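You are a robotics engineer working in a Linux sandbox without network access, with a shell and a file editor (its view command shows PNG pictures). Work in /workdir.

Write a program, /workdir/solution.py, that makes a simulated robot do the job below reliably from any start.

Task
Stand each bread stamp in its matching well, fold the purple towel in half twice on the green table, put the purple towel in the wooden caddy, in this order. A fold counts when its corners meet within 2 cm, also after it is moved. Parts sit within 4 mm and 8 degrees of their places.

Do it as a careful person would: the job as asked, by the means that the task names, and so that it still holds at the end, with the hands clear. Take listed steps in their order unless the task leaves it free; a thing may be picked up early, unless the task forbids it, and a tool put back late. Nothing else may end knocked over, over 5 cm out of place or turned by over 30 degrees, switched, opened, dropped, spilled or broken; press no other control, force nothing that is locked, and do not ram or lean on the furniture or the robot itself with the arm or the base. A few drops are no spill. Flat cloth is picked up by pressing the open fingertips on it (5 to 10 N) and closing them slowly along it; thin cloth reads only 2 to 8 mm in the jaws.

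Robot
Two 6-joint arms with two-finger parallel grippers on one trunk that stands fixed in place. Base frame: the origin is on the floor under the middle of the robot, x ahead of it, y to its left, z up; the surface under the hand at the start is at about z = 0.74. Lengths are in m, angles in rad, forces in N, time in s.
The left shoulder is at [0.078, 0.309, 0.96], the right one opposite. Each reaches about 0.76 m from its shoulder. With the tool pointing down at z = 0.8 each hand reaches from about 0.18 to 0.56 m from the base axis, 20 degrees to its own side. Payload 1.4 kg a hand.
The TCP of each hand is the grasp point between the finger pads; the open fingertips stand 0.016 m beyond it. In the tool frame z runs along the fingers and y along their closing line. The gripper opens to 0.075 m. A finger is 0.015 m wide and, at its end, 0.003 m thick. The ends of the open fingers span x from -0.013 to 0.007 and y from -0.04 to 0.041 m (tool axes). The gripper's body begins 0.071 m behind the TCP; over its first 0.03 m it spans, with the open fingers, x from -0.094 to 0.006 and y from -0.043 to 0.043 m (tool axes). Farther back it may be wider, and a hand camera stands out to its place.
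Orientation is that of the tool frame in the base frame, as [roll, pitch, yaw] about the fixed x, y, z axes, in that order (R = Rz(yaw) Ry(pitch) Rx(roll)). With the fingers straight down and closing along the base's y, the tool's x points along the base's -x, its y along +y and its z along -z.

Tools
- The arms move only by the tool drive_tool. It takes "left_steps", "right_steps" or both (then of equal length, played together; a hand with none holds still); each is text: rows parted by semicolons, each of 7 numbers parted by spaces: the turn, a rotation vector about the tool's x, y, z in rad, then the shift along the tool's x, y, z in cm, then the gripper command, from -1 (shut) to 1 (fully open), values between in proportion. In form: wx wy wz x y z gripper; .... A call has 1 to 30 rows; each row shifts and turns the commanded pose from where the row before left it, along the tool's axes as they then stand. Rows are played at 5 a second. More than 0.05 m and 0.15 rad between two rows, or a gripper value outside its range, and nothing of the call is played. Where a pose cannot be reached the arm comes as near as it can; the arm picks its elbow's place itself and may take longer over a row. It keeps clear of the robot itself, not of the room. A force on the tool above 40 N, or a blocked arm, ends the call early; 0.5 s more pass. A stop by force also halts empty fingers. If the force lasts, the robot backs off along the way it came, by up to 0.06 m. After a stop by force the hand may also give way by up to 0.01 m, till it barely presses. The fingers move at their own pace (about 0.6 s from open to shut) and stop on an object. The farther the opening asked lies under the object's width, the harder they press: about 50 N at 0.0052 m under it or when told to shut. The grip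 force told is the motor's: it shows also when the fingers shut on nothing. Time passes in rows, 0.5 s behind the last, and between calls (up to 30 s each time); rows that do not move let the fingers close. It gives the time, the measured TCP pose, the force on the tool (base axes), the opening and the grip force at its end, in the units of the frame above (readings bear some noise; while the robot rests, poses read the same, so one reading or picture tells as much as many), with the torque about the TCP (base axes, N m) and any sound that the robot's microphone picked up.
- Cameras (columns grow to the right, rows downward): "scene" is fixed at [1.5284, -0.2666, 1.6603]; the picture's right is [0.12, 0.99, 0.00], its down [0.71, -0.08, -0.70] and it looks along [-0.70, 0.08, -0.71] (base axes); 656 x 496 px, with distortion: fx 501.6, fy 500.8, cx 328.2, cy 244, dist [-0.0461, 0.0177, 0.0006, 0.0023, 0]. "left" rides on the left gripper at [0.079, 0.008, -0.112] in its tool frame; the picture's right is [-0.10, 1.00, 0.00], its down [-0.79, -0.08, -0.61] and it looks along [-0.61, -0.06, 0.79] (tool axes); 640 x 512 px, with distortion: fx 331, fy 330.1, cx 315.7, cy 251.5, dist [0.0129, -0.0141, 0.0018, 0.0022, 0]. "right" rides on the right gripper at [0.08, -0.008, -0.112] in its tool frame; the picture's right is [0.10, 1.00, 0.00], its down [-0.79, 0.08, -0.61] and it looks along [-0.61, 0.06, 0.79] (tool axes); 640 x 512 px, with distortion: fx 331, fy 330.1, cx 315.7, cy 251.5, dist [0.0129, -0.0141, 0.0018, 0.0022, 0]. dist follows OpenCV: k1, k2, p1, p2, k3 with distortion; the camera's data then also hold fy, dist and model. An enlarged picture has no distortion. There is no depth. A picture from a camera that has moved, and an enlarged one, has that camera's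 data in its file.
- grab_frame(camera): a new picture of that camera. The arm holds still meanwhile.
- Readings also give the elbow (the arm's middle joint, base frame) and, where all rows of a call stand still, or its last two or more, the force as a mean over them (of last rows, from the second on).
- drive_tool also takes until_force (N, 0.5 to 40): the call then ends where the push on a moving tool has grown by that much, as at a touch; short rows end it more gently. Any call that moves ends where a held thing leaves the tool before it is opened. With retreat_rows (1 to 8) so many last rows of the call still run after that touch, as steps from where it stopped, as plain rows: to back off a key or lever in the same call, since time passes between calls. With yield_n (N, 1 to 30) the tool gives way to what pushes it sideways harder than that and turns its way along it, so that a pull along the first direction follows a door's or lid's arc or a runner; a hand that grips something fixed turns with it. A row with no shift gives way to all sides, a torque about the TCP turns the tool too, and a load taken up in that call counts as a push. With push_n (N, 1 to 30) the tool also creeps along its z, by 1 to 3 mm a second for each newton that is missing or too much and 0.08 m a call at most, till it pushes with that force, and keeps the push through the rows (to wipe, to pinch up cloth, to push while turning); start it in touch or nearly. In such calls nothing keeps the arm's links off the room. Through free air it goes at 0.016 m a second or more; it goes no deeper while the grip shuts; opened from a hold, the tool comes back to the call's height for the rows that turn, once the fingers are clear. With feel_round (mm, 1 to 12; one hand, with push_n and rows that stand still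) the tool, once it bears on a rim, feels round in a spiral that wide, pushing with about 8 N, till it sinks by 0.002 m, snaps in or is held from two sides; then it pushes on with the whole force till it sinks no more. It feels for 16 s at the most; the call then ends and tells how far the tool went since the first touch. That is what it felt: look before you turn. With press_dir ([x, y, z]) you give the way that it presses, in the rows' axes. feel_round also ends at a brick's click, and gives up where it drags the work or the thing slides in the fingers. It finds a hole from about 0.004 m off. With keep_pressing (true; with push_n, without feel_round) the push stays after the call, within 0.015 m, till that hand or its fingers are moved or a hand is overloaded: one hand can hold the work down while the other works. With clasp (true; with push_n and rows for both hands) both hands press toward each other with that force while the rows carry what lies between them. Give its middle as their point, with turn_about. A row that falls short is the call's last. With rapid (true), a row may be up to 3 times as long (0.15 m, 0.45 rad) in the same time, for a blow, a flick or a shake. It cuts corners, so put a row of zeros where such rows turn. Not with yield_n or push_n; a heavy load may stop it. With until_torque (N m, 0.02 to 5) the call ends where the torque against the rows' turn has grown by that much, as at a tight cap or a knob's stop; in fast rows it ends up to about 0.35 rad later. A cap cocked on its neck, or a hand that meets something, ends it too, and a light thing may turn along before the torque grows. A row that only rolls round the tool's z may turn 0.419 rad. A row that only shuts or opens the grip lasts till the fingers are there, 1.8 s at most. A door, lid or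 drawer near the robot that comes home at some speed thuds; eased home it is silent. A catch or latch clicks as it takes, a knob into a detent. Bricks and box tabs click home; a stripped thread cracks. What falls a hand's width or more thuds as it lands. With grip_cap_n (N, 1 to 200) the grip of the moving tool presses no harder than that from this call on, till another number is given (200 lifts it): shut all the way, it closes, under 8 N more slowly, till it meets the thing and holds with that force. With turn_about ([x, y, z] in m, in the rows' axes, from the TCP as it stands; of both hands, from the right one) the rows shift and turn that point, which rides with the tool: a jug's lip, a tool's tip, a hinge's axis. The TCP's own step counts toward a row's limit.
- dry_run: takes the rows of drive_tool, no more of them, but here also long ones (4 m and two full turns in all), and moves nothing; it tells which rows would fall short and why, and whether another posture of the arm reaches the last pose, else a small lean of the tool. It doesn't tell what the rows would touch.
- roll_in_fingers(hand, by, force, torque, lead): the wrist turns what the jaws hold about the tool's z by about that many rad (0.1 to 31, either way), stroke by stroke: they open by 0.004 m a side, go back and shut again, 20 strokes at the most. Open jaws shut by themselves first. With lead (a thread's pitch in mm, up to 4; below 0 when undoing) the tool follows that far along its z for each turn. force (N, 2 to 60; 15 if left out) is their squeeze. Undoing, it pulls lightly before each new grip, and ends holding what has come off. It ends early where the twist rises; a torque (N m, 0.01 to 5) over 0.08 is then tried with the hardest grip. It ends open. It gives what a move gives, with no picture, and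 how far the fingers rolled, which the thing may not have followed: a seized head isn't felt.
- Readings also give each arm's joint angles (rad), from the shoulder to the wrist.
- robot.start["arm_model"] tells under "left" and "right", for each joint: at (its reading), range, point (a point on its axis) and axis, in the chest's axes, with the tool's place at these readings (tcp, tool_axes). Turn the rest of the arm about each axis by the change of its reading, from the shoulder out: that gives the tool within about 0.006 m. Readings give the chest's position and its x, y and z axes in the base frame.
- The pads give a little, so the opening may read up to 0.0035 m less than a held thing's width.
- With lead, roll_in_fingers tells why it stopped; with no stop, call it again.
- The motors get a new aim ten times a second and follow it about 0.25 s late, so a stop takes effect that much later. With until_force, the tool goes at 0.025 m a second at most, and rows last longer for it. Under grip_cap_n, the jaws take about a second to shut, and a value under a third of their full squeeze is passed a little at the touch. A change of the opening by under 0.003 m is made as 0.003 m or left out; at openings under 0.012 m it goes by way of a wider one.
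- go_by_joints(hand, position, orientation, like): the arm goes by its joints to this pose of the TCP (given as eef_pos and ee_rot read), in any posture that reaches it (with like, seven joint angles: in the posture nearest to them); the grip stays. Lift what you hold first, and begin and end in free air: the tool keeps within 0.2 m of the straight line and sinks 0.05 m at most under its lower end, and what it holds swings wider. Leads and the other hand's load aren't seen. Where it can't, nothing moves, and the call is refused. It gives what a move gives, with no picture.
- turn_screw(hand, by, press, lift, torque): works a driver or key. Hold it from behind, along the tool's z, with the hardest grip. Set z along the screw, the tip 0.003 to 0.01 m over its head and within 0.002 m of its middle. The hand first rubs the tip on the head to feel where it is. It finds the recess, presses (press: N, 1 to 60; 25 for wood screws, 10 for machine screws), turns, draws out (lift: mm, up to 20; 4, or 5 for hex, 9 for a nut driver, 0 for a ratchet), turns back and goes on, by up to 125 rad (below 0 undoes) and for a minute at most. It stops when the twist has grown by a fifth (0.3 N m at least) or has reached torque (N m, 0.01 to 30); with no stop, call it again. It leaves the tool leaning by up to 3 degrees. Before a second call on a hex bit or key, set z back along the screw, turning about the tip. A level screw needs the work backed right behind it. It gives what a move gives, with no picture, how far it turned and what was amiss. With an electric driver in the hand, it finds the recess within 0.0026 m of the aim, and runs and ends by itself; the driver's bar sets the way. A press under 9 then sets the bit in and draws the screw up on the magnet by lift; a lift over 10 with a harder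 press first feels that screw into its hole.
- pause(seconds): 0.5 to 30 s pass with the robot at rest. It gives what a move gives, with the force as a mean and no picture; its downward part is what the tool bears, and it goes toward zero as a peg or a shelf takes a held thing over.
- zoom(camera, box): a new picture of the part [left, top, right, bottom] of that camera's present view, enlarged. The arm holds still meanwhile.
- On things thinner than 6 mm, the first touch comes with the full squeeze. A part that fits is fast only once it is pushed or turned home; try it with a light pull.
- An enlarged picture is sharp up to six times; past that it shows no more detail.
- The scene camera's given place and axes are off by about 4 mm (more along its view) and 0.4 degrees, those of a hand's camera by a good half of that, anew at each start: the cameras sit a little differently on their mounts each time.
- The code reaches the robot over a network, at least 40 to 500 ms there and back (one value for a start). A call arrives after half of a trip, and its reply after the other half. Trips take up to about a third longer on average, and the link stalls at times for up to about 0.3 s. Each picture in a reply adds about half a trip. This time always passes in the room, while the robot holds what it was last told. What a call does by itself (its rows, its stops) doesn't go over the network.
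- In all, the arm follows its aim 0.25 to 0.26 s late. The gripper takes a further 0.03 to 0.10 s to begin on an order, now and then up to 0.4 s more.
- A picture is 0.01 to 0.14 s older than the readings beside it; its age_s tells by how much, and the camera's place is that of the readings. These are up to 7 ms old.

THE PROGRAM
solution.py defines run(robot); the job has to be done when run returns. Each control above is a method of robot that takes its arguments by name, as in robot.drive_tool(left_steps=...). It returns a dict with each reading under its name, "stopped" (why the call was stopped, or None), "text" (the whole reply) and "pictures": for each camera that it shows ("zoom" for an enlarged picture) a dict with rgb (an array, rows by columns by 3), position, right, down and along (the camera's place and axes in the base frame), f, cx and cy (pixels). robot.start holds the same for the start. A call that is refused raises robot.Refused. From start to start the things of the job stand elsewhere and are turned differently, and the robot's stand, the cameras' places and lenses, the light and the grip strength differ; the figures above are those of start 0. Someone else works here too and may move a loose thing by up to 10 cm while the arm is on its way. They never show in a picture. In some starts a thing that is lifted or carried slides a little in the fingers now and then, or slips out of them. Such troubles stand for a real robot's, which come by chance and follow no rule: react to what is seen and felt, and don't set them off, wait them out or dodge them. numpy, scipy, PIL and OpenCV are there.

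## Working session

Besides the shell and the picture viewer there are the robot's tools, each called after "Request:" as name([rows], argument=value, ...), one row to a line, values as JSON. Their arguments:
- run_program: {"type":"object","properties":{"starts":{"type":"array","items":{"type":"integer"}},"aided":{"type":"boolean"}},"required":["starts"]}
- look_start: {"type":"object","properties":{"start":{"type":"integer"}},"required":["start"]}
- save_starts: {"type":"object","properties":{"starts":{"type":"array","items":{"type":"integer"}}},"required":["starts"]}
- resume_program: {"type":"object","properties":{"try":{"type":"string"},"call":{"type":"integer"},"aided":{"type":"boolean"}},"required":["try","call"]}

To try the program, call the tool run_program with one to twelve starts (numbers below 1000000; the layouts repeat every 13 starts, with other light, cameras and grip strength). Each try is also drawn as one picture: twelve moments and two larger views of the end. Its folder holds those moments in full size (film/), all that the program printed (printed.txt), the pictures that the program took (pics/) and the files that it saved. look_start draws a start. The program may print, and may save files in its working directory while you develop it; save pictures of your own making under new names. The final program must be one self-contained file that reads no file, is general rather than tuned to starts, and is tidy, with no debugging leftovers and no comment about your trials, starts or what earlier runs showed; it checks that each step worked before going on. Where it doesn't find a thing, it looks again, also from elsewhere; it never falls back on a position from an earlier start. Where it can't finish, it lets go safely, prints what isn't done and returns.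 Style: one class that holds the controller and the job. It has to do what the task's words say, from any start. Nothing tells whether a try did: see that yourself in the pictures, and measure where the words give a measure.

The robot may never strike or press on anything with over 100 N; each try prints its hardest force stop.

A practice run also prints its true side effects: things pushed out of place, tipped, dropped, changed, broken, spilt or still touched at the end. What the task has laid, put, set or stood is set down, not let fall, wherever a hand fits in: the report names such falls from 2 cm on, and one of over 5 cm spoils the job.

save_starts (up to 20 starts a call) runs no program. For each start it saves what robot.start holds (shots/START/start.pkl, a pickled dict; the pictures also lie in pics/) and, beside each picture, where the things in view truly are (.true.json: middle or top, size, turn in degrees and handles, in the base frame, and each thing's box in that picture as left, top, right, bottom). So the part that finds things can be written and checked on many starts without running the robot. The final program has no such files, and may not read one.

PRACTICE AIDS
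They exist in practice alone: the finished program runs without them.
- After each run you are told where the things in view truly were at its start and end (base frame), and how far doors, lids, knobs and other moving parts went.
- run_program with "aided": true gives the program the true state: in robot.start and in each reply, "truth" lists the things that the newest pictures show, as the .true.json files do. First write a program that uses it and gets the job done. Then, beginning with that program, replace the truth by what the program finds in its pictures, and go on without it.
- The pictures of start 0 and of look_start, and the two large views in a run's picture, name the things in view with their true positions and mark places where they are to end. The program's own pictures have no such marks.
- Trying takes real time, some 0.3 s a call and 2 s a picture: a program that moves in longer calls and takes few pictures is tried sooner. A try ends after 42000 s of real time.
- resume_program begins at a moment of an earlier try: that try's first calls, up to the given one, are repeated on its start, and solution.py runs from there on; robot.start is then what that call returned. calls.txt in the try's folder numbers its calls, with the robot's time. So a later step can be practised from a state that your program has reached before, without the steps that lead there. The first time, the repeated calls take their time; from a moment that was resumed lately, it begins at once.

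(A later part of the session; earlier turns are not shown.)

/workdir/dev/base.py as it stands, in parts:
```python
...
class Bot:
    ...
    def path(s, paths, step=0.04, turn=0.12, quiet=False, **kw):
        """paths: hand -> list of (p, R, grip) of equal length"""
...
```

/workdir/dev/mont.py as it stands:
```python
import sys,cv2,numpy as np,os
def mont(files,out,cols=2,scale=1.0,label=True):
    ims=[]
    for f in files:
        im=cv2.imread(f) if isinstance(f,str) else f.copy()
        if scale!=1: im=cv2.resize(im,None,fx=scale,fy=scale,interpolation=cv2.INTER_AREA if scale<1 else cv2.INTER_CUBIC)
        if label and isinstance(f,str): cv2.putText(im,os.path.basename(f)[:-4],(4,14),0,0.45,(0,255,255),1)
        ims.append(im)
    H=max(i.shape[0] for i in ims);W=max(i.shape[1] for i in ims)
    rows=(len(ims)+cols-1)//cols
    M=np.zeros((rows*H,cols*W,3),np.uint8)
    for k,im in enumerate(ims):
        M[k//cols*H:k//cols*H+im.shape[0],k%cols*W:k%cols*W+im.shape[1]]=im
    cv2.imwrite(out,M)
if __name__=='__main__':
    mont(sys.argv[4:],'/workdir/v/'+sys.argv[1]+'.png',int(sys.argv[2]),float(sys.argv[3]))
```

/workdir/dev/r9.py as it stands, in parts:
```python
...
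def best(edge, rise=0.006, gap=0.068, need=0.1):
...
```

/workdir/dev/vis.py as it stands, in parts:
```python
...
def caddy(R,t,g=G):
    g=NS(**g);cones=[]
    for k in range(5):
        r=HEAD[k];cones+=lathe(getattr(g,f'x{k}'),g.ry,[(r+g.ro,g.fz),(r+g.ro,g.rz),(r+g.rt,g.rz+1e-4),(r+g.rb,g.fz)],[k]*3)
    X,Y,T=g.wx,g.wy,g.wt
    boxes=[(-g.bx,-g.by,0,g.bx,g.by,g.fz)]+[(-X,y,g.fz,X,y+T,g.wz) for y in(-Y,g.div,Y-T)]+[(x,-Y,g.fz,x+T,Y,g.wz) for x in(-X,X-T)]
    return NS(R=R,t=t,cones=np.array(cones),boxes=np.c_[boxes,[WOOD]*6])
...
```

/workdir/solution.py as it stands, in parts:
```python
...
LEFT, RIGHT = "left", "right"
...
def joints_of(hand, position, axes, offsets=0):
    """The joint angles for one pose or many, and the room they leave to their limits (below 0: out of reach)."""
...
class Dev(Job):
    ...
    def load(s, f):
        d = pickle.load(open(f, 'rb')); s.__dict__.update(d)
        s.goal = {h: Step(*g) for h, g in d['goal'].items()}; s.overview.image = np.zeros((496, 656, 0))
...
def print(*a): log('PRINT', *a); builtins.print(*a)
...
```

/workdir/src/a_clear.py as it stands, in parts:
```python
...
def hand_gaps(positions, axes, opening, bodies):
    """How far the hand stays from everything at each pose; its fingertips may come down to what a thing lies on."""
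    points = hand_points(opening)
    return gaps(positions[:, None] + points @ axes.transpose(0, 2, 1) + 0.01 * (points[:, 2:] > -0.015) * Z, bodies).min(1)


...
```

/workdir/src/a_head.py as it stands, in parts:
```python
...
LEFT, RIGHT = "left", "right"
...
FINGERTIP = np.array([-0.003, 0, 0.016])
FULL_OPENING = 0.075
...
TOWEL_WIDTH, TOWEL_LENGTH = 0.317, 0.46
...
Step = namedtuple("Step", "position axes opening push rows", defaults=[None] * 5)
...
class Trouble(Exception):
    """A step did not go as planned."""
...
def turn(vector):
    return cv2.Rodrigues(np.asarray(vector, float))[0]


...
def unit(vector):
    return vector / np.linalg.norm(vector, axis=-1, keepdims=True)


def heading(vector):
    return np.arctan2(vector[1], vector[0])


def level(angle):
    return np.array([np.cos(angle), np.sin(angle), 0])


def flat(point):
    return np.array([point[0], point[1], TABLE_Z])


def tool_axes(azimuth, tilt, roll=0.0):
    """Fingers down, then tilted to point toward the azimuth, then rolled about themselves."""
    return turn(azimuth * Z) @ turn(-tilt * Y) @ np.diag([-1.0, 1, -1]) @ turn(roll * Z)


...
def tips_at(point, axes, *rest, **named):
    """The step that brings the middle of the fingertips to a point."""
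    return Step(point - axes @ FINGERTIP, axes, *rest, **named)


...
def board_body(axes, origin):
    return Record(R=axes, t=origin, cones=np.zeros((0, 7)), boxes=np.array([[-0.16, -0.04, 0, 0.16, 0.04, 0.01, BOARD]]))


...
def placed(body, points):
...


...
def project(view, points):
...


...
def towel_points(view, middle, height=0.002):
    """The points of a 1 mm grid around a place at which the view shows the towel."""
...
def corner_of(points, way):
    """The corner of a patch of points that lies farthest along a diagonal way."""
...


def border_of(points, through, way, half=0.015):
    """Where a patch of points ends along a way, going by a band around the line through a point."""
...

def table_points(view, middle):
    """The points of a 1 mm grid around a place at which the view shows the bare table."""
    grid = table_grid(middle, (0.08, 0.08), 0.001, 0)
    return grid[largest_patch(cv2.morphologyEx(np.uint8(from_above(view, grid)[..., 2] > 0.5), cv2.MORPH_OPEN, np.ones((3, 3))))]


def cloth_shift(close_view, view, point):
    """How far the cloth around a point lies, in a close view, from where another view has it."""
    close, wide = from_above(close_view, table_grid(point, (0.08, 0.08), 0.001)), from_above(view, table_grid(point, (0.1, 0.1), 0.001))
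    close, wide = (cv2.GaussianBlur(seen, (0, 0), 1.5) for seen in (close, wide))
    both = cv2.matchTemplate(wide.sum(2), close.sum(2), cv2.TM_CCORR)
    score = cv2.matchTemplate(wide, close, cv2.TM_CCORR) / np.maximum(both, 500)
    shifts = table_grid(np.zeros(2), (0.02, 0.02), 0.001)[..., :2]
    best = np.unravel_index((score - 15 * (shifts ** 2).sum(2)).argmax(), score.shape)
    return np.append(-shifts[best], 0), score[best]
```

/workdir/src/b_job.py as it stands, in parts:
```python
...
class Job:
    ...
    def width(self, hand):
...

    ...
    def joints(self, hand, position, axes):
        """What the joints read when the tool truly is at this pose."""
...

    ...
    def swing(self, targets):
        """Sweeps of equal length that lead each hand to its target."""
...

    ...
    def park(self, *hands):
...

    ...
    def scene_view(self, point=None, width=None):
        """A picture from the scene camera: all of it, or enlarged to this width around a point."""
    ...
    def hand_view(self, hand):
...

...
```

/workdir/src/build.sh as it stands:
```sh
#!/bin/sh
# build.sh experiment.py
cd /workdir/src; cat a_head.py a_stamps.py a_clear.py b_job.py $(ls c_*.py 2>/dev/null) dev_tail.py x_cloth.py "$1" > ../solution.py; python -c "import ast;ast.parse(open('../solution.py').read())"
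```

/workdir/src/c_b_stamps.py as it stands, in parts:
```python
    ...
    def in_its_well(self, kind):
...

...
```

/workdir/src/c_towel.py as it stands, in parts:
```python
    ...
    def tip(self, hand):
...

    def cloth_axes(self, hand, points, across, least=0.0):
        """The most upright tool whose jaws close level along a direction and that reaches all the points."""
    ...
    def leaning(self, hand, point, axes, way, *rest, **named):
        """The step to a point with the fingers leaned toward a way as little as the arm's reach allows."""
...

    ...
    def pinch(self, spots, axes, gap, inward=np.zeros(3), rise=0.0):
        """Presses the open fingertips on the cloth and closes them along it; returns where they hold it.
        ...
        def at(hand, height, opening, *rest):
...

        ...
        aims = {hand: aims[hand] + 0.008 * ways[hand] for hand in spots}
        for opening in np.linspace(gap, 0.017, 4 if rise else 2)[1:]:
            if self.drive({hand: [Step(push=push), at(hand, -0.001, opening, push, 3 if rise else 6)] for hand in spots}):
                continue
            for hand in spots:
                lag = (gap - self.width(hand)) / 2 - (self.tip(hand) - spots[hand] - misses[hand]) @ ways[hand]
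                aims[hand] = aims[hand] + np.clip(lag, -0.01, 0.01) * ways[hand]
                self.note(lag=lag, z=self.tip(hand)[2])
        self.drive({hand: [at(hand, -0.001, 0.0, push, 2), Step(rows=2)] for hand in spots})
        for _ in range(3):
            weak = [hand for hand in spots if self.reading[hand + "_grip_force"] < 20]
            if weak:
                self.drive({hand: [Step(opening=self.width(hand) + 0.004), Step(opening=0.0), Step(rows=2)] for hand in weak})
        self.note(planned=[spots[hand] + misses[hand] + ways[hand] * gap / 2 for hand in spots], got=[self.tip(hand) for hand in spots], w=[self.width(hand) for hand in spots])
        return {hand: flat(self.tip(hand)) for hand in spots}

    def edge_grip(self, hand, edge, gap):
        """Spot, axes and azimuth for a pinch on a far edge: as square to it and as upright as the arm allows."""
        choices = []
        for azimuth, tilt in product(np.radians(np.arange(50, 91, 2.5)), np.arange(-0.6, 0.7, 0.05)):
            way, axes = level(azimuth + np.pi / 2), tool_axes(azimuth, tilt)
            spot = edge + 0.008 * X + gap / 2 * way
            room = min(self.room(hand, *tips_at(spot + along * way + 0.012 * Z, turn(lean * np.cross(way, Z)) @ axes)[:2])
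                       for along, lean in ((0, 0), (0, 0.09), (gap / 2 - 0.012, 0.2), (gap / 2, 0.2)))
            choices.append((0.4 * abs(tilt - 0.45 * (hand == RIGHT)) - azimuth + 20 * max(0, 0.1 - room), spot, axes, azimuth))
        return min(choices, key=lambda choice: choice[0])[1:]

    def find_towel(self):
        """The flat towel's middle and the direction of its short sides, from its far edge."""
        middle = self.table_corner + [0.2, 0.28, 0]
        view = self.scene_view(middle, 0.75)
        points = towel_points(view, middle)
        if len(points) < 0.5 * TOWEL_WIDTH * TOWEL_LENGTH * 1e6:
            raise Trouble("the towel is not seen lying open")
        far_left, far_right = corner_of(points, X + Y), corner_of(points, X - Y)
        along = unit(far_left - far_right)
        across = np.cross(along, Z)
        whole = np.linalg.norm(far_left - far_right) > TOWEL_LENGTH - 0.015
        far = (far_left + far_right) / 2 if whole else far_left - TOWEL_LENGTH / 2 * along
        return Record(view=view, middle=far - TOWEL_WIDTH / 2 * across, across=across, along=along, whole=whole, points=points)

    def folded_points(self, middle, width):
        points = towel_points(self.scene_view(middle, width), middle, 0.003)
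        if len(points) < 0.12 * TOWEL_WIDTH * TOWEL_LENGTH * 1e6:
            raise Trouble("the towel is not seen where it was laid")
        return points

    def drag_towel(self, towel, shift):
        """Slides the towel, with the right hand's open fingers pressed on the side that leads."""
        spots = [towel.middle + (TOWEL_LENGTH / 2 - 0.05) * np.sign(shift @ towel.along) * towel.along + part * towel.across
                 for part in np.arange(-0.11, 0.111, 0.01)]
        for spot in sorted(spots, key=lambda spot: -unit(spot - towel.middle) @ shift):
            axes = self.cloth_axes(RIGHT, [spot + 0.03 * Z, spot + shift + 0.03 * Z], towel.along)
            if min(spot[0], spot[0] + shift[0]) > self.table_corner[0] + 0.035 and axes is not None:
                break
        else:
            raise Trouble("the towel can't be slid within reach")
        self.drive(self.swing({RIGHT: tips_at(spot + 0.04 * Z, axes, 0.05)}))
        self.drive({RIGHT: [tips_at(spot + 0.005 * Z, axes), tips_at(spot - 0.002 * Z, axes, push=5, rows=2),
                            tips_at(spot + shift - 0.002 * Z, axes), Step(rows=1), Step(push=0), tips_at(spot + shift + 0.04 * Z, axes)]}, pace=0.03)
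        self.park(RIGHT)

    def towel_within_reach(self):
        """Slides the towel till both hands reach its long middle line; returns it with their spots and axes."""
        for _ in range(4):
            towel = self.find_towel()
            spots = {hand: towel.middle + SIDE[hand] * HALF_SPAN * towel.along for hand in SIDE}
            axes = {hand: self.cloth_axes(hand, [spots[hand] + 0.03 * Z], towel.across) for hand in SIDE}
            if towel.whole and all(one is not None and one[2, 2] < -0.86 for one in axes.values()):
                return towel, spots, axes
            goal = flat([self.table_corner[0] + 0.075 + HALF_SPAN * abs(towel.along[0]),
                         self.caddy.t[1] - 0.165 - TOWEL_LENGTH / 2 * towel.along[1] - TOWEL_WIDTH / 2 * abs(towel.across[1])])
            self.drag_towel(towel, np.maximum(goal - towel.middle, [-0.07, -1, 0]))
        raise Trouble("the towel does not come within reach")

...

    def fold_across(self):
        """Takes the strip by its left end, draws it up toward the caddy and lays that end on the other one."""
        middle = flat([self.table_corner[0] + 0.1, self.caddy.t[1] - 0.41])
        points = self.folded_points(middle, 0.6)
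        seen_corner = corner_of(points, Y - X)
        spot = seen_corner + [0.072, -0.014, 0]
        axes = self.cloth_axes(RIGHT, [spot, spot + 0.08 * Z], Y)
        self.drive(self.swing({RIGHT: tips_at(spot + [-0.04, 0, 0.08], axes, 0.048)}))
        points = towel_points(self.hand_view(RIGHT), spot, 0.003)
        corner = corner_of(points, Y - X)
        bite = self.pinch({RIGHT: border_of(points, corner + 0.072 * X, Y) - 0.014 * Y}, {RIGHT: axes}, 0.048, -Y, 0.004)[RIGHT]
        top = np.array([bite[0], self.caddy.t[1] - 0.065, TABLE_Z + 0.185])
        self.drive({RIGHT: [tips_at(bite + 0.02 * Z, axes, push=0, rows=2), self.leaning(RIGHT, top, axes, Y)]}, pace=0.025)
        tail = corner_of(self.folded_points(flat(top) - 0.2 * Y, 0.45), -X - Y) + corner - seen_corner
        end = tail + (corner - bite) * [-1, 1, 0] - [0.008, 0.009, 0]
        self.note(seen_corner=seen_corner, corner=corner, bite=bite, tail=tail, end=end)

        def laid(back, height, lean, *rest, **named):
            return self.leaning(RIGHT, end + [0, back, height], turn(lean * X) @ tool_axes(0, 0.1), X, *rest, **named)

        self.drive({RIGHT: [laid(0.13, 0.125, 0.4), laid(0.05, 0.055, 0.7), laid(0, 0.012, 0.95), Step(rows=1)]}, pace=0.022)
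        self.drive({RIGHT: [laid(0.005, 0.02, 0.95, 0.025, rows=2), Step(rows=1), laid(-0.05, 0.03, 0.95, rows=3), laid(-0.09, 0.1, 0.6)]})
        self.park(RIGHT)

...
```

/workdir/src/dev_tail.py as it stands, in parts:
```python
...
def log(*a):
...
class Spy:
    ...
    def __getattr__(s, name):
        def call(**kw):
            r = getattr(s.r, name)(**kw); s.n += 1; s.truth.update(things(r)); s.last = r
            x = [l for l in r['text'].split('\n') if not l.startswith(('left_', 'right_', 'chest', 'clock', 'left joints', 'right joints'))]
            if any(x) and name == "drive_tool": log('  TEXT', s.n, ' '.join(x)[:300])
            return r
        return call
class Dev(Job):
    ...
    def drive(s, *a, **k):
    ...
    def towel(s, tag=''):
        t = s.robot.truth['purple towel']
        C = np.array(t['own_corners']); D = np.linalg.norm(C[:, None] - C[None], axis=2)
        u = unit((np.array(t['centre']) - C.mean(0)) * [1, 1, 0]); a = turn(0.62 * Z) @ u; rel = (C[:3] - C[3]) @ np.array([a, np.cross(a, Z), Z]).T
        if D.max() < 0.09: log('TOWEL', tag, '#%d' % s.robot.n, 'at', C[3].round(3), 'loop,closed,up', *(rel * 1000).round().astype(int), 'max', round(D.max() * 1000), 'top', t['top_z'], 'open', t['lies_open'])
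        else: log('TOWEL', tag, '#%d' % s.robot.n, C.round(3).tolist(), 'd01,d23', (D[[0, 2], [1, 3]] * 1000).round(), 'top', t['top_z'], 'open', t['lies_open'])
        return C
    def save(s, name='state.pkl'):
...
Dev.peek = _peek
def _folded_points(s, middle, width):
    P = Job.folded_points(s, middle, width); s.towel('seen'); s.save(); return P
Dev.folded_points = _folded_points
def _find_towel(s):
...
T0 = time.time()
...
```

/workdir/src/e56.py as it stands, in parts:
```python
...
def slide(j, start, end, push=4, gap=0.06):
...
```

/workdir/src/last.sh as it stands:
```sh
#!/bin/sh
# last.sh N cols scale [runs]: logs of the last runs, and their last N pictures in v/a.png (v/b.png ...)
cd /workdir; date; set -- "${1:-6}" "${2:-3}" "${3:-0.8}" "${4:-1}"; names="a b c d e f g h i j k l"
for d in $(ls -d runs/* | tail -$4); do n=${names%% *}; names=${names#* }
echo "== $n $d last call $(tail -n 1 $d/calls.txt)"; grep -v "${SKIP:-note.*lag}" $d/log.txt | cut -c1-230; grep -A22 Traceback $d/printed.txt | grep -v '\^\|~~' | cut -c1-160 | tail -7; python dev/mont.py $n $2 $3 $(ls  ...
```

View /workdir/v/a.png

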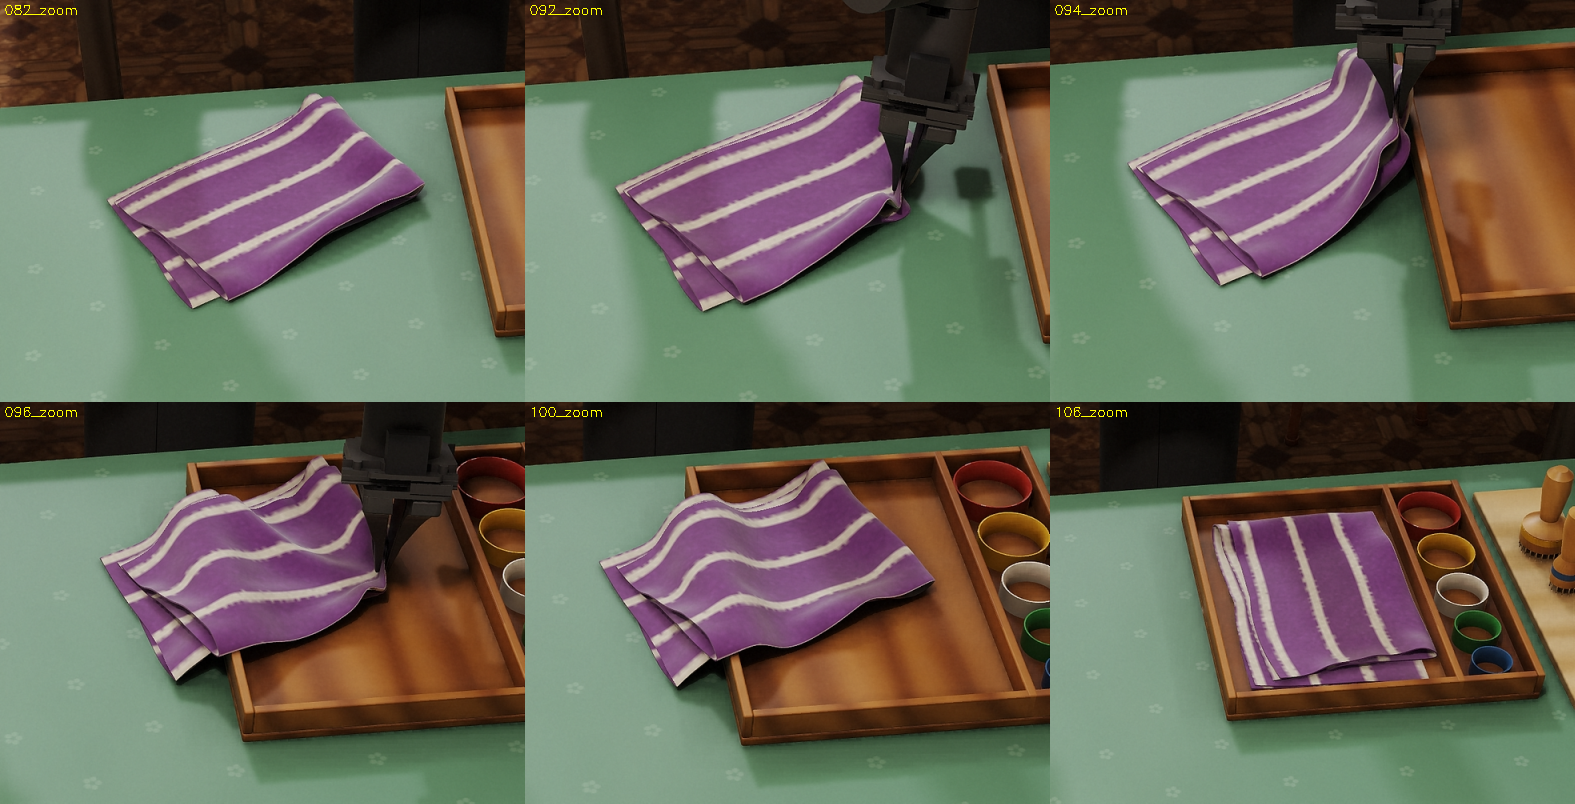

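```bash
cd /workdir; python - <<'E'
import pickle,numpy as np,importlib.util
spec=importlib.util.spec_from_file_location('s','solution.py'); s=importlib.util.module_from_spec(spec); spec.loader.exec_module(s)
for r in ('079','083'):
  for n in (11,12,13,14):
    d=pickle.load(open(f'runs/{r}_start0/{n:03d}_state.pkl','rb'))
    p,R=d['aim']['left']; q,room=s.joints_of('left',p,R); g=d['goal']['left']
    print(r,n,p,q,room,'goal',g[0],g[2:],np.linalg.det(R), np.abs(R.T@R-np.eye(3)).max())
E
sed -n 60,72p runs/083_start0/calls.txt; cat runs/083_start0/printed.txt | head
```

```text
079 11 [ 0.4348 -0.1367  0.7387] [0.8984 1.1265 1.124  0.405  1.8976 0.8819] 0.4956809796358752 goal [ 0.4564 -0.1337  0.7509] (np.float64(0.017), np.float64(4.0), None) 1.0 2.220446049250313e-16
079 12 [ 0.4348 -0.1469  0.7382] [0.9102 1.1655 1.0461 0.4478 1.9028 0.8929] 0.41325059364728245 goal [ 0.4564 -0.1438  0.7509] (np.float64(0.0), np.float64(4.0), None) 1.0 1.1102230246251565e-16
079 13 [ 0.4632 -0.1642  0.7879] [0.9025 1.1045 1.0248 0.3872 1.9445 0.8914] 0.3920005732003967 goal [ 0.4716 -0.1471  0.7736] (np.float64(0.0), 0.0, None) 0.9999999999999996 5.551115123125783e-16
079 14 [ 0.4632 -0.1642  0.7879] [0.9025 1.1045 1.0248 0.3872 1.9445 0.8914] 0.39200057320039783 goal [ 0.4716 -0.1471  0.7736] (np.float64(0.0), np.float64(0.0), None) 0.9999999999999999 1.4693031726706727e-16
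083 11 [ 0.3979 -0.116   0.7427] [0.8735 1.0155 1.3014 0.3857 1.6784 0.6362] 0.7093925881584029 goal [ 0.416  -0.1121  0.7524] (np.float64(0.017), np.float64(4.0), None) 1.0 2.220446049250313e-16
083 12 [ 0.3959 -0.1232  0.7424] [0.8856 1.0328 1.2676 0.4036 1.6832 0.6473] 0.6659615915688277 goal [ 0.4141 -0.1192  0.7524] (np.float64(0.0), np.float64(4.0), None) 1.0 2.220446049250313e-16
083 13 [ 0.4126 -0.1361  0.7754] [0.8778 0.9819 1.2551 0.377  1.6845 0.6428] 0.6501450477135179 goal [ 0.4199 -0.1183  0.764 ] (np.float64(0.0), 0.0, None) 1.0000000000000009 4.440892098500626e-16
083 14 [ 0.4126 -0.1361  0.7754] [0.8778 0.9819 1.2551 0.377  1.6845 0.6428] 0.650145047713519 goal [ 0.4199 -0.1183  0.764 ] (np.float64(0.0), np.float64(0.0), None) 1.0000000000000002 2.220446049250313e-16
60 150.4 s drive_tool
61 150.7 s grab_frame
62 152.7 s drive_tool
63 154.3 s drive_tool
64 156.2 s drive_tool
65 157.8 s drive_tool
66 159.3 s drive_tool
67 160.8 s drive_tool
68 162.5 s drive_tool
69 162.8 s zoom
70 165.2 s drive_tool
71 165.6 s zoom
72 168.2 s drive_tool
```

```bash
cd /workdir; mkdir -p old; mv src/e[0-9].py src/e[1-5][0-9].py src/e6[0-2].py old/; cp src/c_towel.py old/c_towel_v1.py; cp src/x_cloth.py old/; : > src/x_cloth.py
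python - <<'E'
import re
s=open('src/a_head.py').read()
a=s.index('def table_points'); b=s.index('def cloth_shift')
s=s[:a]+'''def rectangle_of(points, way):
    """The least rectangle around a patch of points; its length is taken along the side that is nearest to a way."""
    middle, size, angle = cv2.minAreaRect(np.float32(points[:, :2]))
    side = max(range(4), key=lambda side: level(np.radians(angle + 90 * side)) @ way)
    along = level(np.radians(angle + 90 * side))
    return Record(points=points, middle=flat(middle), along=along, across=np.cross(along, Z), length=size[side % 2], breadth=size[1 - side % 2])


'''+s[b:]
open('src/a_head.py','w').write(s)
s=open('src/c_towel.py').read()
a=s.index('    def edge_grip'); b=s.index('    def find_towel')
s=s[:a]+'''    def slide(self, hand, points, angles, push, jaws=None, opening=FULL_OPENING):
        """Presses the open fingertips on cloth and leads it through these points, turned by these angles."""
        azimuths = np.arange(0, 2 * np.pi, 0.1) if jaws is None else heading(jaws) + np.array([-1, 1]) * np.pi / 2
        spins, choices = np.array([turn(angle * Z) for angle in angles]), []
        for azimuth, tilt in product(azimuths, np.arange(-0.6, 0.81, 0.1)):
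            axes = spins @ tool_axes(azimuth, tilt)
            positions = points - axes @ FINGERTIP
            room, rolls = self.room(hand, positions + 0.03 * Z, axes).min(), self.joints(hand, positions, axes)[:, 5]
            if room > 0.02 and abs(np.diff(rolls)).max() < 2:
                choices.append((abs(tilt) + 20 * max(0, 0.1 - room) + 0.05 * abs(rolls).max(), positions, axes))
        for _, positions, axes in sorted(choices, key=lambda choice: choice[0]):
            if hand_gaps(positions, axes, opening, [self.caddy, *self.stamps.values()]).min() > 0.004:
                break
        else:
            raise Trouble(f"the {hand} hand can't slide the towel there")
        steps = [Step(*pose) for pose in zip(positions, axes)]
        self.note(slide=axes[0][:, 2], jaws=axes[0][:, 1], shift=points[-1] - points[0], angle=angles[-1])
        self.drive({hand: self.swing({hand: Step(positions[0] + 0.05 * Z, axes[0], opening)})[hand] + [Step(positions[0] + 0.012 * Z)]})
        self.drive({hand: [steps[0]._replace(push=push, rows=3), *steps[1:], Step(rows=1), Step(push=0), Step(positions[-1] + 0.05 * Z)]}, pace=0.03)
        self.park(hand)

'''+s[b:]
s=s.replace("self.drive({hand: [at(hand, -0.001, 0.0, push, 2), Step(rows=2)] for hand in spots})","self.drive({hand: [at(hand, -0.001, 0.0, push), Step(rows=3), Step(push=0)] for hand in spots})\n        self.note(grip=[self.reading[hand + '_grip_force'] for hand in spots])")
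a=s.index('    def folded_points'); b=s.index('    def drag_towel')
s=s[:a]+'''    def find_folded(self, middle, way, width=0.5, height=0.003):
        """The rectangle around the folded towel, which should lie near a point."""
        for size in (width, 0.9):
            view = self.scene_view(middle, size)
            points = towel_points(view, middle, height)
            pixels = project(view, points)
            if len(points) > 0.12 * TOWEL_WIDTH * TOWEL_LENGTH * 1e6 and (pixels > 4).all() and (pixels < np.array(view.image.shape[1::-1]) - 5).all():
                return rectangle_of(points, way)
        raise Trouble("the towel is not seen where it was laid")

'''+s[b:]
a=s.index("        self.drive(self.swing({RIGHT: tips_at(spot + 0.04 * Z, axes, 0.05)}))"); b=s.index('    def towel_within_reach')
s=s[:a]+'''        self.slide(RIGHT, np.array([spot, spot + shift]) - 0.002 * Z, [0, 0], 5, towel.along, 0.05)

'''+s[b:]
a=s.index('    def fold_across')
s=s[:a]+'''    def strip_over_edge(self):
        """Slides the strip till its right end hangs over the table's edge; returns its two near corners as if it lay flat."""
        tail = None
        for _ in range(4):
            strip = self.find_folded(self.table_corner + [0.1, 0.25, 0], Y, 0.68)
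            if strip.breadth > 0.2 or strip.length < 0.28:
                raise Trouble("the towel does not lie as a strip")
            corner = corner_of(strip.points, strip.along - strip.across)
            mark = border_of(strip.points, corner - min(0.36, strip.length - 0.03) * strip.along, -strip.across)
            frame = turn(heading(mark - corner) * Z)
            if tail is None:
                tail = (corner_of(strip.points, -strip.along - strip.across) - corner) @ frame if strip.length > 0.44 else TOWEL_LENGTH * X
            overhang = self.table_corner[1] - (corner + frame @ tail)[1]
            self.note(length=strip.length, breadth=strip.breadth, corner=corner, tail=tail, angle=heading(strip.along), overhang=overhang)
            if 0.045 < overhang < 0.08 and abs(strip.along[0]) < 0.12 and corner[0] > self.table_corner[0]:
                return corner, corner + frame @ tail
            start = strip.middle + (strip.length / 2 - (0.375 if overhang < 0.06 else 0.085)) * strip.along
            end = flat([self.table_corner[0] + 0.105, start[1] + overhang - 0.062])
            self.slide(RIGHT, np.array([start, end]), [0, np.pi / 2 - heading(strip.along)], 5, X, 0.06)
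        raise Trouble("the strip does not come to the table's edge")

    def fold_across(self):
        """Lays the strip's left end on the right one. Let go beyond the table's edge, the pinched hem falls open."""
        corner, tail = self.strip_over_edge()
        along = unit(corner - tail)
        across = np.cross(along, Z)
        spot = corner + 0.072 * across - 0.014 * along
        axes = self.cloth_axes(RIGHT, [spot, spot + 0.08 * Z], along)
        self.drive(self.swing({RIGHT: tips_at(spot + [-0.04, 0, 0.08], axes, 0.048)}))
        points = towel_points(self.hand_view(RIGHT), spot, 0.003)
        close = corner_of(points, along - across) if len(points) else corner + 1
        if np.linalg.norm(close - corner) > 0.015:
            raise Trouble("the towel is not where it was")
        bite = self.pinch({RIGHT: border_of(points, close + 0.072 * across, along) - 0.014 * along}, {RIGHT: axes}, 0.048, -along, 0.004)[RIGHT]
        end = bite + tail - corner + (2 * (close - bite) @ along - 0.009) * along - 0.008 * across
        span = (bite - end) @ along
        self.note(corner=corner, close=close, bite=bite, tail=tail, end=end)

        def laid(back, height, lean, *rest, **named):
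            return self.leaning(RIGHT, end + back * along + height * Z, turn(lean * across) @ tool_axes(heading(across), 0.1), X, *rest, **named)

        self.drive({RIGHT: [tips_at(bite + 0.02 * Z, axes, rows=2), laid(span - 0.05, 0.08, 0), laid(span - 0.14, 0.14, 0.1), laid(0.13, 0.125, 0.2),
                            laid(0.06, 0.06, 0.2), laid(0.03, 0.033, 0.17, rows=2)]}, pace=0.025)
        target, end = end, end + (end + 0.03 * along - self.tip(RIGHT)) * [1, 1, 0]
        self.note(lag=end - target, z=self.tip(RIGHT)[2])
        self.drive({RIGHT: [laid(0, 0.008, 0.15, rows=3)]})
        self.note(miss=self.tip(RIGHT) - target, w=self.width(RIGHT))
        self.peek(end + 0.08 * Y, "laid")
        self.drive({RIGHT: [Step(opening=0.04, rows=2), Step(rows=2), laid(-0.01, 0.1, 0)]})
        self.park(RIGHT)
        self.loop = along

    def place_packet(self, goal, way):
        """Slides the folded towel on the table till its middle is at a goal and its loop faces a way."""
        for _ in range(4):
            packet = self.find_folded(self.table_corner + [0.14, 0.25, 0], self.loop, 0.68)
            if packet.breadth > 0.22 or packet.length > 0.3:
                raise Trouble("the towel does not lie folded twice")
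            self.loop, middle = packet.along, packet.middle + (packet.length - 0.25) / 2 * packet.along
            angle = heading(turn(-heading(packet.along) * Z) @ way)
            self.note(length=packet.length, breadth=packet.breadth, miss=middle - goal, angle=angle)
            if np.linalg.norm(middle - goal) < 0.02 and abs(angle) < 0.12:
                return packet
            inside = flat([middle[0], max(middle[1], self.table_corner[1] + 0.17)])
            self.slide(RIGHT, np.array([middle, inside, (inside + goal) / 2, goal]) + 0.003 * Z, [0, 0, angle / 2, angle], 6)
            self.loop = way
        raise Trouble("the folded towel does not come to the caddy")
'''
open('src/c_towel.py','w').write(s)
s=open('src/dev_tail.py').read()
s=s.replace('''def _folded_points(s, middle, width):
    P = Job.folded_points(s, middle, width); s.towel('seen'); s.save(); return P
Dev.folded_points = _folded_points''','''def _find_folded(s, *a, **k):
    P = Job.find_folded(s, *a, **k); s.towel('seen'); s.save(); return P
Dev.find_folded = _find_folded
def fake_stamps(s):
    s.stamps = {k: s.in_its_well(k) for k in range(5)}; s.board = board_body(s.caddy.R, placed(s.caddy, np.array([0.02, 0.21, 0])))''')
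s=s.replace('''            if any(x) and name == "drive_tool": log('  TEXT', s.n, ' '.join(x)[:300])''','''            if any(x) and name == "drive_tool": log('  TEXT', s.n, ' '.join(x)[:300])
            if 'out of reach' in r['text']: log('  ROWS', {k: str(v)[:300] for k, v in kw.items()}, r['text'])''')
s=s.replace("""else: log('TOWEL', tag, '#%d' % s.robot.n, C.round(3).tolist(), 'd01,d23', (D[[0, 2], [1, 3]] * 1000).round(), 'top',""","""else: log('TOWEL', tag, '#%d' % s.robot.n, C.round(3).tolist(), '1-0, 2-3', *((C[[1, 2]] - C[[0, 3]]) * 1000).round().astype(int), 'top',""")
open('src/dev_tail.py','w').write(s)
E
cat > src/e63.py <<'E'
def run(robot):
    j = Dev(robot); j.load('/workdir/runs/065_start0/034_state.pkl'); fake_stamps(j)
    j.fold_across()
    j.place_packet(placed(j.caddy, np.array([-0.035, -0.31, 0])), turn(0.55 * Z) @ j.caddy.R[:, 1])
    log('real', time.time() - T0)
E
sh src/build.sh e63.py; cat dev/mock.py
```

```text
"""mock.py state.pkl zoom_picture_stem [left_stem right_stem]: runs solution.py on an ideal arm with fixed pictures."""
import sys, os, pickle, json, importlib.util, numpy as np, cv2
from scipy.spatial.transform import Rotation
sys.path.insert(0, '/workdir'); sys.path.insert(0, '/workdir/dev')
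import solution as S
from util import loadpic
class Mock:
    class Refused(Exception): pass
    def __init__(s, state, pics):
        d = pickle.load(open(state, 'rb')); s.pose = {h: (np.array(p), np.array(R)) for h, (p, R) in d['aim'].items()}; s.pics = pics; s.w = {h: 0.075 for h in S.SIDE}; s.t = 0
        s.start = s.reply()
    def reply(s, **more):
        r = dict(clock=s.t, stopped=None, text='', truth=[dict(name='purple towel', own_corners=[eval(os.environ.get("C", "[0.33, -0.31, 0.745]"))] * 4, top_z=0, lies_open=0)], **more)
        for h, (p, R) in s.pose.items():
            r.update({h + '_eef_pos': list(p), h + '_ee_rot': list(Rotation.from_matrix(R).as_euler('xyz')), h + '_width': max(s.w[h], 0.004), h + '_grip_force': 50, h + '_force': [0, 0, 0]})
        return r
    def drive_tool(s, **k):
        for h in S.SIDE:
            if h + '_steps' not in k: continue
            rows = [np.array(r.split(), float) for r in k[h + '_steps'].split(';')]; p, R = s.pose[h]
            for r in rows:
                assert np.linalg.norm(r[:3]) <= 0.15 and np.linalg.norm(r[3:6]) <= 5 and abs(r[6]) <= 1.0001, (h, r)
                p, R = p + R @ r[3:6] / 100, R @ S.turn(r[:3]); s.w[h] = (r[6] + 1) / 2 * 0.075
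            s.pose[h] = p, R
        s.t += 0.2 * len(rows) + 0.5
        return s.reply()
    def zoom(s, **k): return s.reply(pictures=dict(zoom=s.pics[0]))
    def grab_frame(s, camera): return s.reply(pictures={camera: s.pics[dict(scene=0, left=1, right=2)[camera] % len(s.pics)]})
    def pause(s, seconds): return s.reply()
m = Mock(os.path.abspath(sys.argv[1]), [loadpic(os.path.abspath(f)) for f in sys.argv[2:]])
os.makedirs('/tmp/mock_start4', exist_ok=True); os.chdir('/tmp/mock_start4'); os.system('rm -f *')
S.JOINT_STIFFNESS = S.JOINT_STIFFNESS * 1e6; S.log = print; S.Dev.hand_view_real = S.Dev.hand_view; S.Dev.show = lambda *a, **k: None
_t = S.Dev.towel
def quiet(s, tag=''): return np.array(s.robot.truth['purple towel']['own_corners'])
S.Dev.towel = quiet
S.run(m); print('mock time', m.t)
```

```bash
cd /workdir; sed -i 's/if hand_gaps(positions, axes, opening, \[self.caddy, \*self.stamps.values()\]).min() > 0.004:/if hand_gaps(positions + 0.005 * Z, axes, opening, [self.caddy, *self.stamps.values()]).min() > 0.006:/' src/c_towel.py; sh src/build.sh e63.py; ls runs/077_start0/pics; timeout 200 python dev/mock.py runs/065_start0/034_state.pkl runs/077_start0/pics/$(ls runs/077_start0/pics | grep zoom.png | head -1 | sed s/.png//) 2>&1 | tail -20
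```

```text
049_zoom.json
049_zoom.png
054_zoom.json
054_zoom.png
057_right.json
057_right.png
066_zoom.json
066_zoom.png
070_zoom.json
070_zoom.png
075_zoom.json
075_zoom.png
  note #1 slide [ 0.  0. -1.] jaws [1. 0. 0.] shift [ 0.015  -0.1406  0.    ] angle -0.0217
  note #5 length 0.4688 breadth 0.1662 corner [ 0.2836 -0.0945  0.74  ] tail [0.4594 0.0089 0.    ] angle 1.5925 overhang -0.0786
  note #5 slide [ 0.  0. -1.] jaws [1. 0. 0.] shift [ 0.015  -0.1406  0.    ] angle -0.0217
  note #9 length 0.4688 breadth 0.1662 corner [ 0.2836 -0.0945  0.74  ] tail [0.4594 0.0089 0.    ] angle 1.5925 overhang -0.0786
  note #9 slide [ 0.  0. -1.] jaws [1. 0. 0.] shift [ 0.015  -0.1406  0.    ] angle -0.0217
  note #13 length 0.4688 breadth 0.1662 corner [ 0.2836 -0.0945  0.74  ] tail [0.4594 0.0089 0.    ] angle 1.5925 overhang -0.0786
  note #13 slide [ 0.  0. -1.] jaws [1. 0. 0.] shift [ 0.015  -0.1406  0.    ] angle -0.0217
Traceback (most recent call last):
  File "/workdir/dev/mock.py", line 36, in <module>
    S.run(m); print('mock time', m.t)
    ~~~~~^^^
  File "/workdir/solution.py", line 1527, in run
    j.fold_across()
    ~~~~~~~~~~~~~^^
  File "/workdir/solution.py", line 1377, in fold_across
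    corner, tail = self.strip_over_edge()
                   ~~~~~~~~~~~~~~~~~~~~^^
  File "/workdir/solution.py", line 1373, in strip_over_edge
    raise Trouble("the strip does not come to the table's edge")
solution.Trouble: the strip does not come to the table's edge
```

Request:
resume_program(try="065_start0", call=34, aided=true)

```text
start 0: the program ran to its end; ended at 143 s after 27 calls; force stops 0; side effects: none; picture: runs/084_start0/film.png
truly, at the start (base frame, m): wooden caddy middle [0.476, 0.097, 0.755], turned 89.0 degrees; smallest bread stamp middle [0.487, 0.3, 0.796], turned 90.0 degrees; small bread stamp middle [0.647, 0.314, 0.796], turned 8.0 degrees; medium bread stamp middle [0.314, 0.441, 0.757], turned -160.0 degrees; large bread stamp middle [0.426, 0.3, 0.796], turned 90.0 degrees; largest bread stamp middle [0.559, 0.333, 0.796], turned -11.0 degrees; purple towel middle [0.459, -0.414, 0.74], its own corners [[0.664, -0.215, 0.741], [0.353, -0.155, 0.742], [0.262, -0.606, 0.741], [0.573, -0.655, 0.715]], 100% lying open; green table top [0.67, -0.03, 0.74], turned 90.0 degrees; wooden caddy top [0.476, 0.061, 0.748], turned 89.0 degrees; stamp board middle [0.49, 0.3, 0.745], turned 90.0 degrees
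truly, at the end (base frame, m): wooden caddy middle [0.476, 0.097, 0.755], turned 89.0 degrees; smallest bread stamp middle [0.487, 0.3, 0.796], turned 90.0 degrees; small bread stamp middle [0.647, 0.314, 0.796], turned 8.0 degrees; medium bread stamp middle [0.314, 0.441, 0.757], turned -160.0 degrees; large bread stamp middle [0.426, 0.3, 0.796], turned 90.0 degrees; largest bread stamp middle [0.559, 0.333, 0.796], turned -11.0 degrees; purple towel middle [0.442, -0.211, 0.745], its own corners [[0.43, -0.333, 0.747], [0.424, -0.336, 0.744], [0.428, -0.35, 0.743], [0.426, -0.346, 0.741]], 28% lying open; green table top [0.67, -0.03, 0.74], turned 90.0 degrees; wooden caddy top [0.476, 0.061, 0.748], turned 89.0 degrees; stamp board middle [0.49, 0.3, 0.745], turned 90.0 degrees
truly, parts that move: noodle machine crank turns from 0 (shut) to 360 (open) degrees: -0 at the start, -0 to -0 on the way, -0 at the end
```

```bash
cd /workdir; sh src/last.sh 6 3 0.8; cat runs/084_start0/calls.txt | tail -32
```

```text
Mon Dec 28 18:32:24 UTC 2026
== a runs/084_start0 last call 61 142.3 s zoom
TOWEL seen #1 [[0.29, -0.086, 0.741], [0.282, -0.092, 0.743], [0.298, -0.551, 0.743], [0.297, -0.544, 0.741]] 1-0, 2-3 [-8 -6  2] [ 1 -7  2] top 0.757 open 0.53
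  note #1 length 0.4689 breadth 0.1662 corner [ 0.2843 -0.0948  0.74  ] tail [0.4586 0.0089 0.    ] angle 1.5926 overhang -0.079
  note #1 slide [ 0.  0. -1.] jaws [1. 0. 0.] shift [ 0.015 -0.141  0.   ] angle -0.0218
TOWEL seen #5 [[0.305, -0.216, 0.741], [0.297, -0.221, 0.743], [0.312, -0.647, 0.7], [0.312, -0.643, 0.702]] 1-0, 2-3 [-8 -5  2] [ 0 -4 -2] top 0.757 open 0.48
  note #5 length 0.4253 breadth 0.1729 corner [ 0.2995 -0.2244  0.74  ] tail [0.4586 0.0089 0.    ] angle 1.6011 overhang 0.0505
  note #8 misses [[0.0009 0.0016 0.    ]]
  note #12 grip [7.1]
  note #13 planned [[ 0.37   -0.2622  0.74  ]] got [[ 0.3697 -0.2708  0.7416]] w [0.0044]
  note #13 corner [ 0.2995 -0.2244  0.74  ] close [ 0.2956 -0.2235  0.74  ] bite [ 0.3697 -0.2708  0.74  ] tail [ 0.316  -0.6828  0.74  ] end [ 0.375  -0.6388  0.74  ]
  note #15 miss [0.0013 0.0013 0.0129] w 0.0046
TOWEL laid #16 [[0.333, -0.598, 0.747], [0.333, -0.606, 0.779], [0.31, -0.649, 0.696], [0.313, -0.643, 0.693]] 1-0, 2-3 [ 0 -8 32] [-3 -6  3] top 0.779 open 0.23
    widths 0.075 0.0046
TOWEL seen #19 at [ 0.31 -0.64  0.69] loop,closed,up [-21  12  24] [-14   4  19] [-5  0 -1] max 34 top 0.764 open 0.23
  note #19 length 0.2121 breadth 0.1961 miss [-0.0502 -0.3642  0.    ] angle 0.3704
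  note #19 slide [ 0.  0. -1.] jaws [0.4646 0.8855 0.    ] shift [ 0.0502  0.3642 -0.    ] angle 0.3704
TOWEL seen #23 at [ 0.404 -0.357  0.741] loop,closed,up [10 10  6] [11  3  3] [-4 -1  2] max 18 top 0.764 open 0.28
  note #23 length 0.2586 breadth 0.1757 miss [-0.0156 -0.0146  0.    ] angle 0.0905
  note #23 slide [ 0.  0. -1.] jaws [-0.0998  0.995   0.    ] shift [ 0.0156  0.0146 -0.    ] angle 0.0905
TOWEL seen #27 at [ 0.426 -0.346  0.741] loop,closed,up [ 9 10  6] [10  3  3] [-4  0  2] max 18 top 0.764 open 0.28
  note #27 length 0.2626 breadth 0.1725 miss [-0.0048 -0.      0.    ] angle -0.0113
real 306.01945757865906
30 63.2 s drive_tool
31 70.2 s drive_tool
32 74.2 s drive_tool
33 78.6 s drive_tool
34 83.6 s drive_tool
35 83.9 s zoom
36 86.8 s drive_tool
37 90.2 s drive_tool
38 93.0 s drive_tool
39 93.3 s zoom
40 96.0 s drive_tool
41 96.3 s grab_frame
42 98.3 s drive_tool
43 100.2 s drive_tool
44 102.3 s drive_tool
45 104.0 s drive_tool
46 105.8 s drive_tool
47 107.7 s drive_tool
48 112.9 s drive_tool
49 114.4 s drive_tool
50 114.7 s zoom
51 117.5 s drive_tool
52 120.3 s drive_tool
53 120.6 s zoom
54 124.0 s drive_tool
55 129.2 s drive_tool
56 132.1 s drive_tool
57 132.4 s zoom
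58 136.1 s drive_tool
59 139.1 s drive_tool
60 142.1 s drive_tool
61 142.3 s zoom
```

View /workdir/v/a.png

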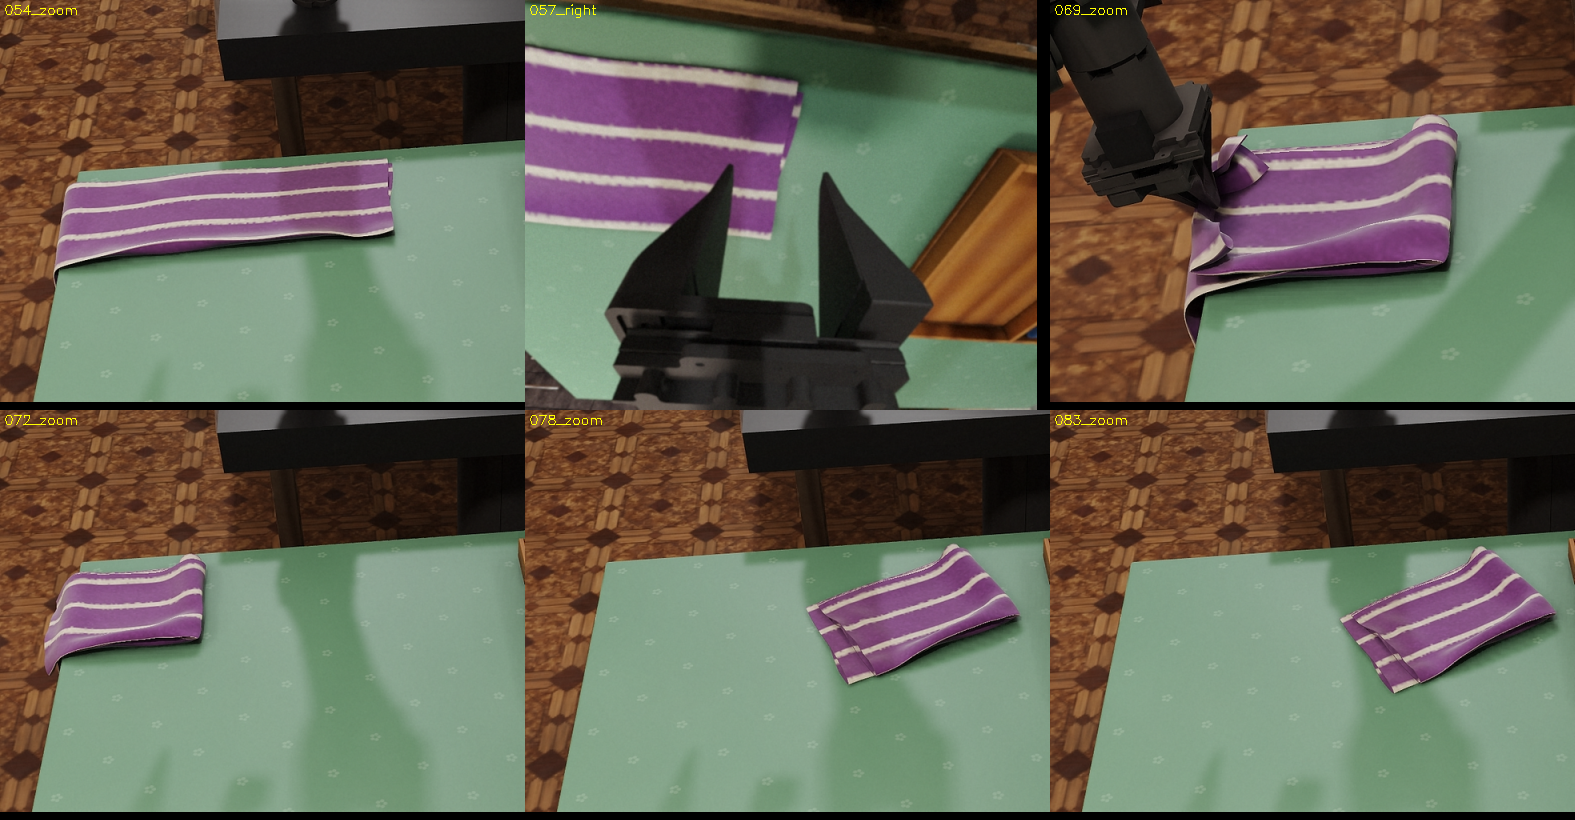

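```bash
cd /workdir; cat > /tmp/r.py <<'E'
import sys; sys.path.insert(0,'/workdir')
from solution import *
for cx,cy in ((0.476,0.097),(0.47,0.14),(0.47,0.19),(0.52,0.19),(0.52,0.24)):
  for dx,dy in ((-0.035,-0.215),(-0.05,-0.2)):
    out=[]
    for head in (80,90,100,110,120):
        way=level(np.radians(head)); p=flat([cx+dx,cy+dy]); best=None
        for sign,tilt in product((1,-1),np.arange(-0.6,1.0,0.05)):
            A=tool_axes(heading(sign*way)-np.pi/2,tilt)
            room=min(joints_of(LEFT,*tips_at(p+a*way+0.012*Z,turn(l*np.cross(-way,Z))@A)[:2])[1] for a,l in ((0,0.1),(-0.03,0.25)))
            if room>0.08 and (best is None or abs(tilt)<abs(best[1])): best=(sign,round(tilt,2))
        out.append(best and (best[0],float(best[1])))
    print(cx,cy,dx,dy,out)
E
python /tmp/r.py
```

```text
0.476 0.097 -0.035 -0.215 [(1, 0.3), (1, 0.3), (1, 0.3), (-1, -0.05), (1, 0.55)]
0.476 0.097 -0.05 -0.2 [(1, 0.2), (1, 0.2), (1, 0.15), (-1, 0.0), (-1, 0.0)]
0.47 0.14 -0.035 -0.215 [(1, 0.15), (1, 0.1), (1, 0.1), (-1, 0.0), (1, 0.0)]
0.47 0.14 -0.05 -0.2 [(1, 0.05), (1, 0.0), (1, 0.0), (1, 0.0), (1, 0.0)]
0.47 0.19 -0.035 -0.215 [(1, 0.0), (1, 0.0), (1, 0.0), (1, 0.0), (1, 0.0)]
0.47 0.19 -0.05 -0.2 [(1, 0.0), (1, 0.0), (1, 0.0), (1, 0.0), (1, 0.0)]
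0.52 0.19 -0.035 -0.215 [(1, 0.15), (1, 0.15), (1, 0.15), (1, 0.1), (-1, 0.0)]
0.52 0.19 -0.05 -0.2 [(1, 0.1), (1, 0.05), (1, 0.0), (1, 0.0), (1, 0.0)]
0.52 0.24 -0.035 -0.215 [(1, 0.05), (1, 0.05), (1, 0.0), (1, 0.0), (1, 0.0)]
0.52 0.24 -0.05 -0.2 [(1, 0.0), (1, 0.0), (1, 0.0), (1, 0.0), (1, 0.0)]
```

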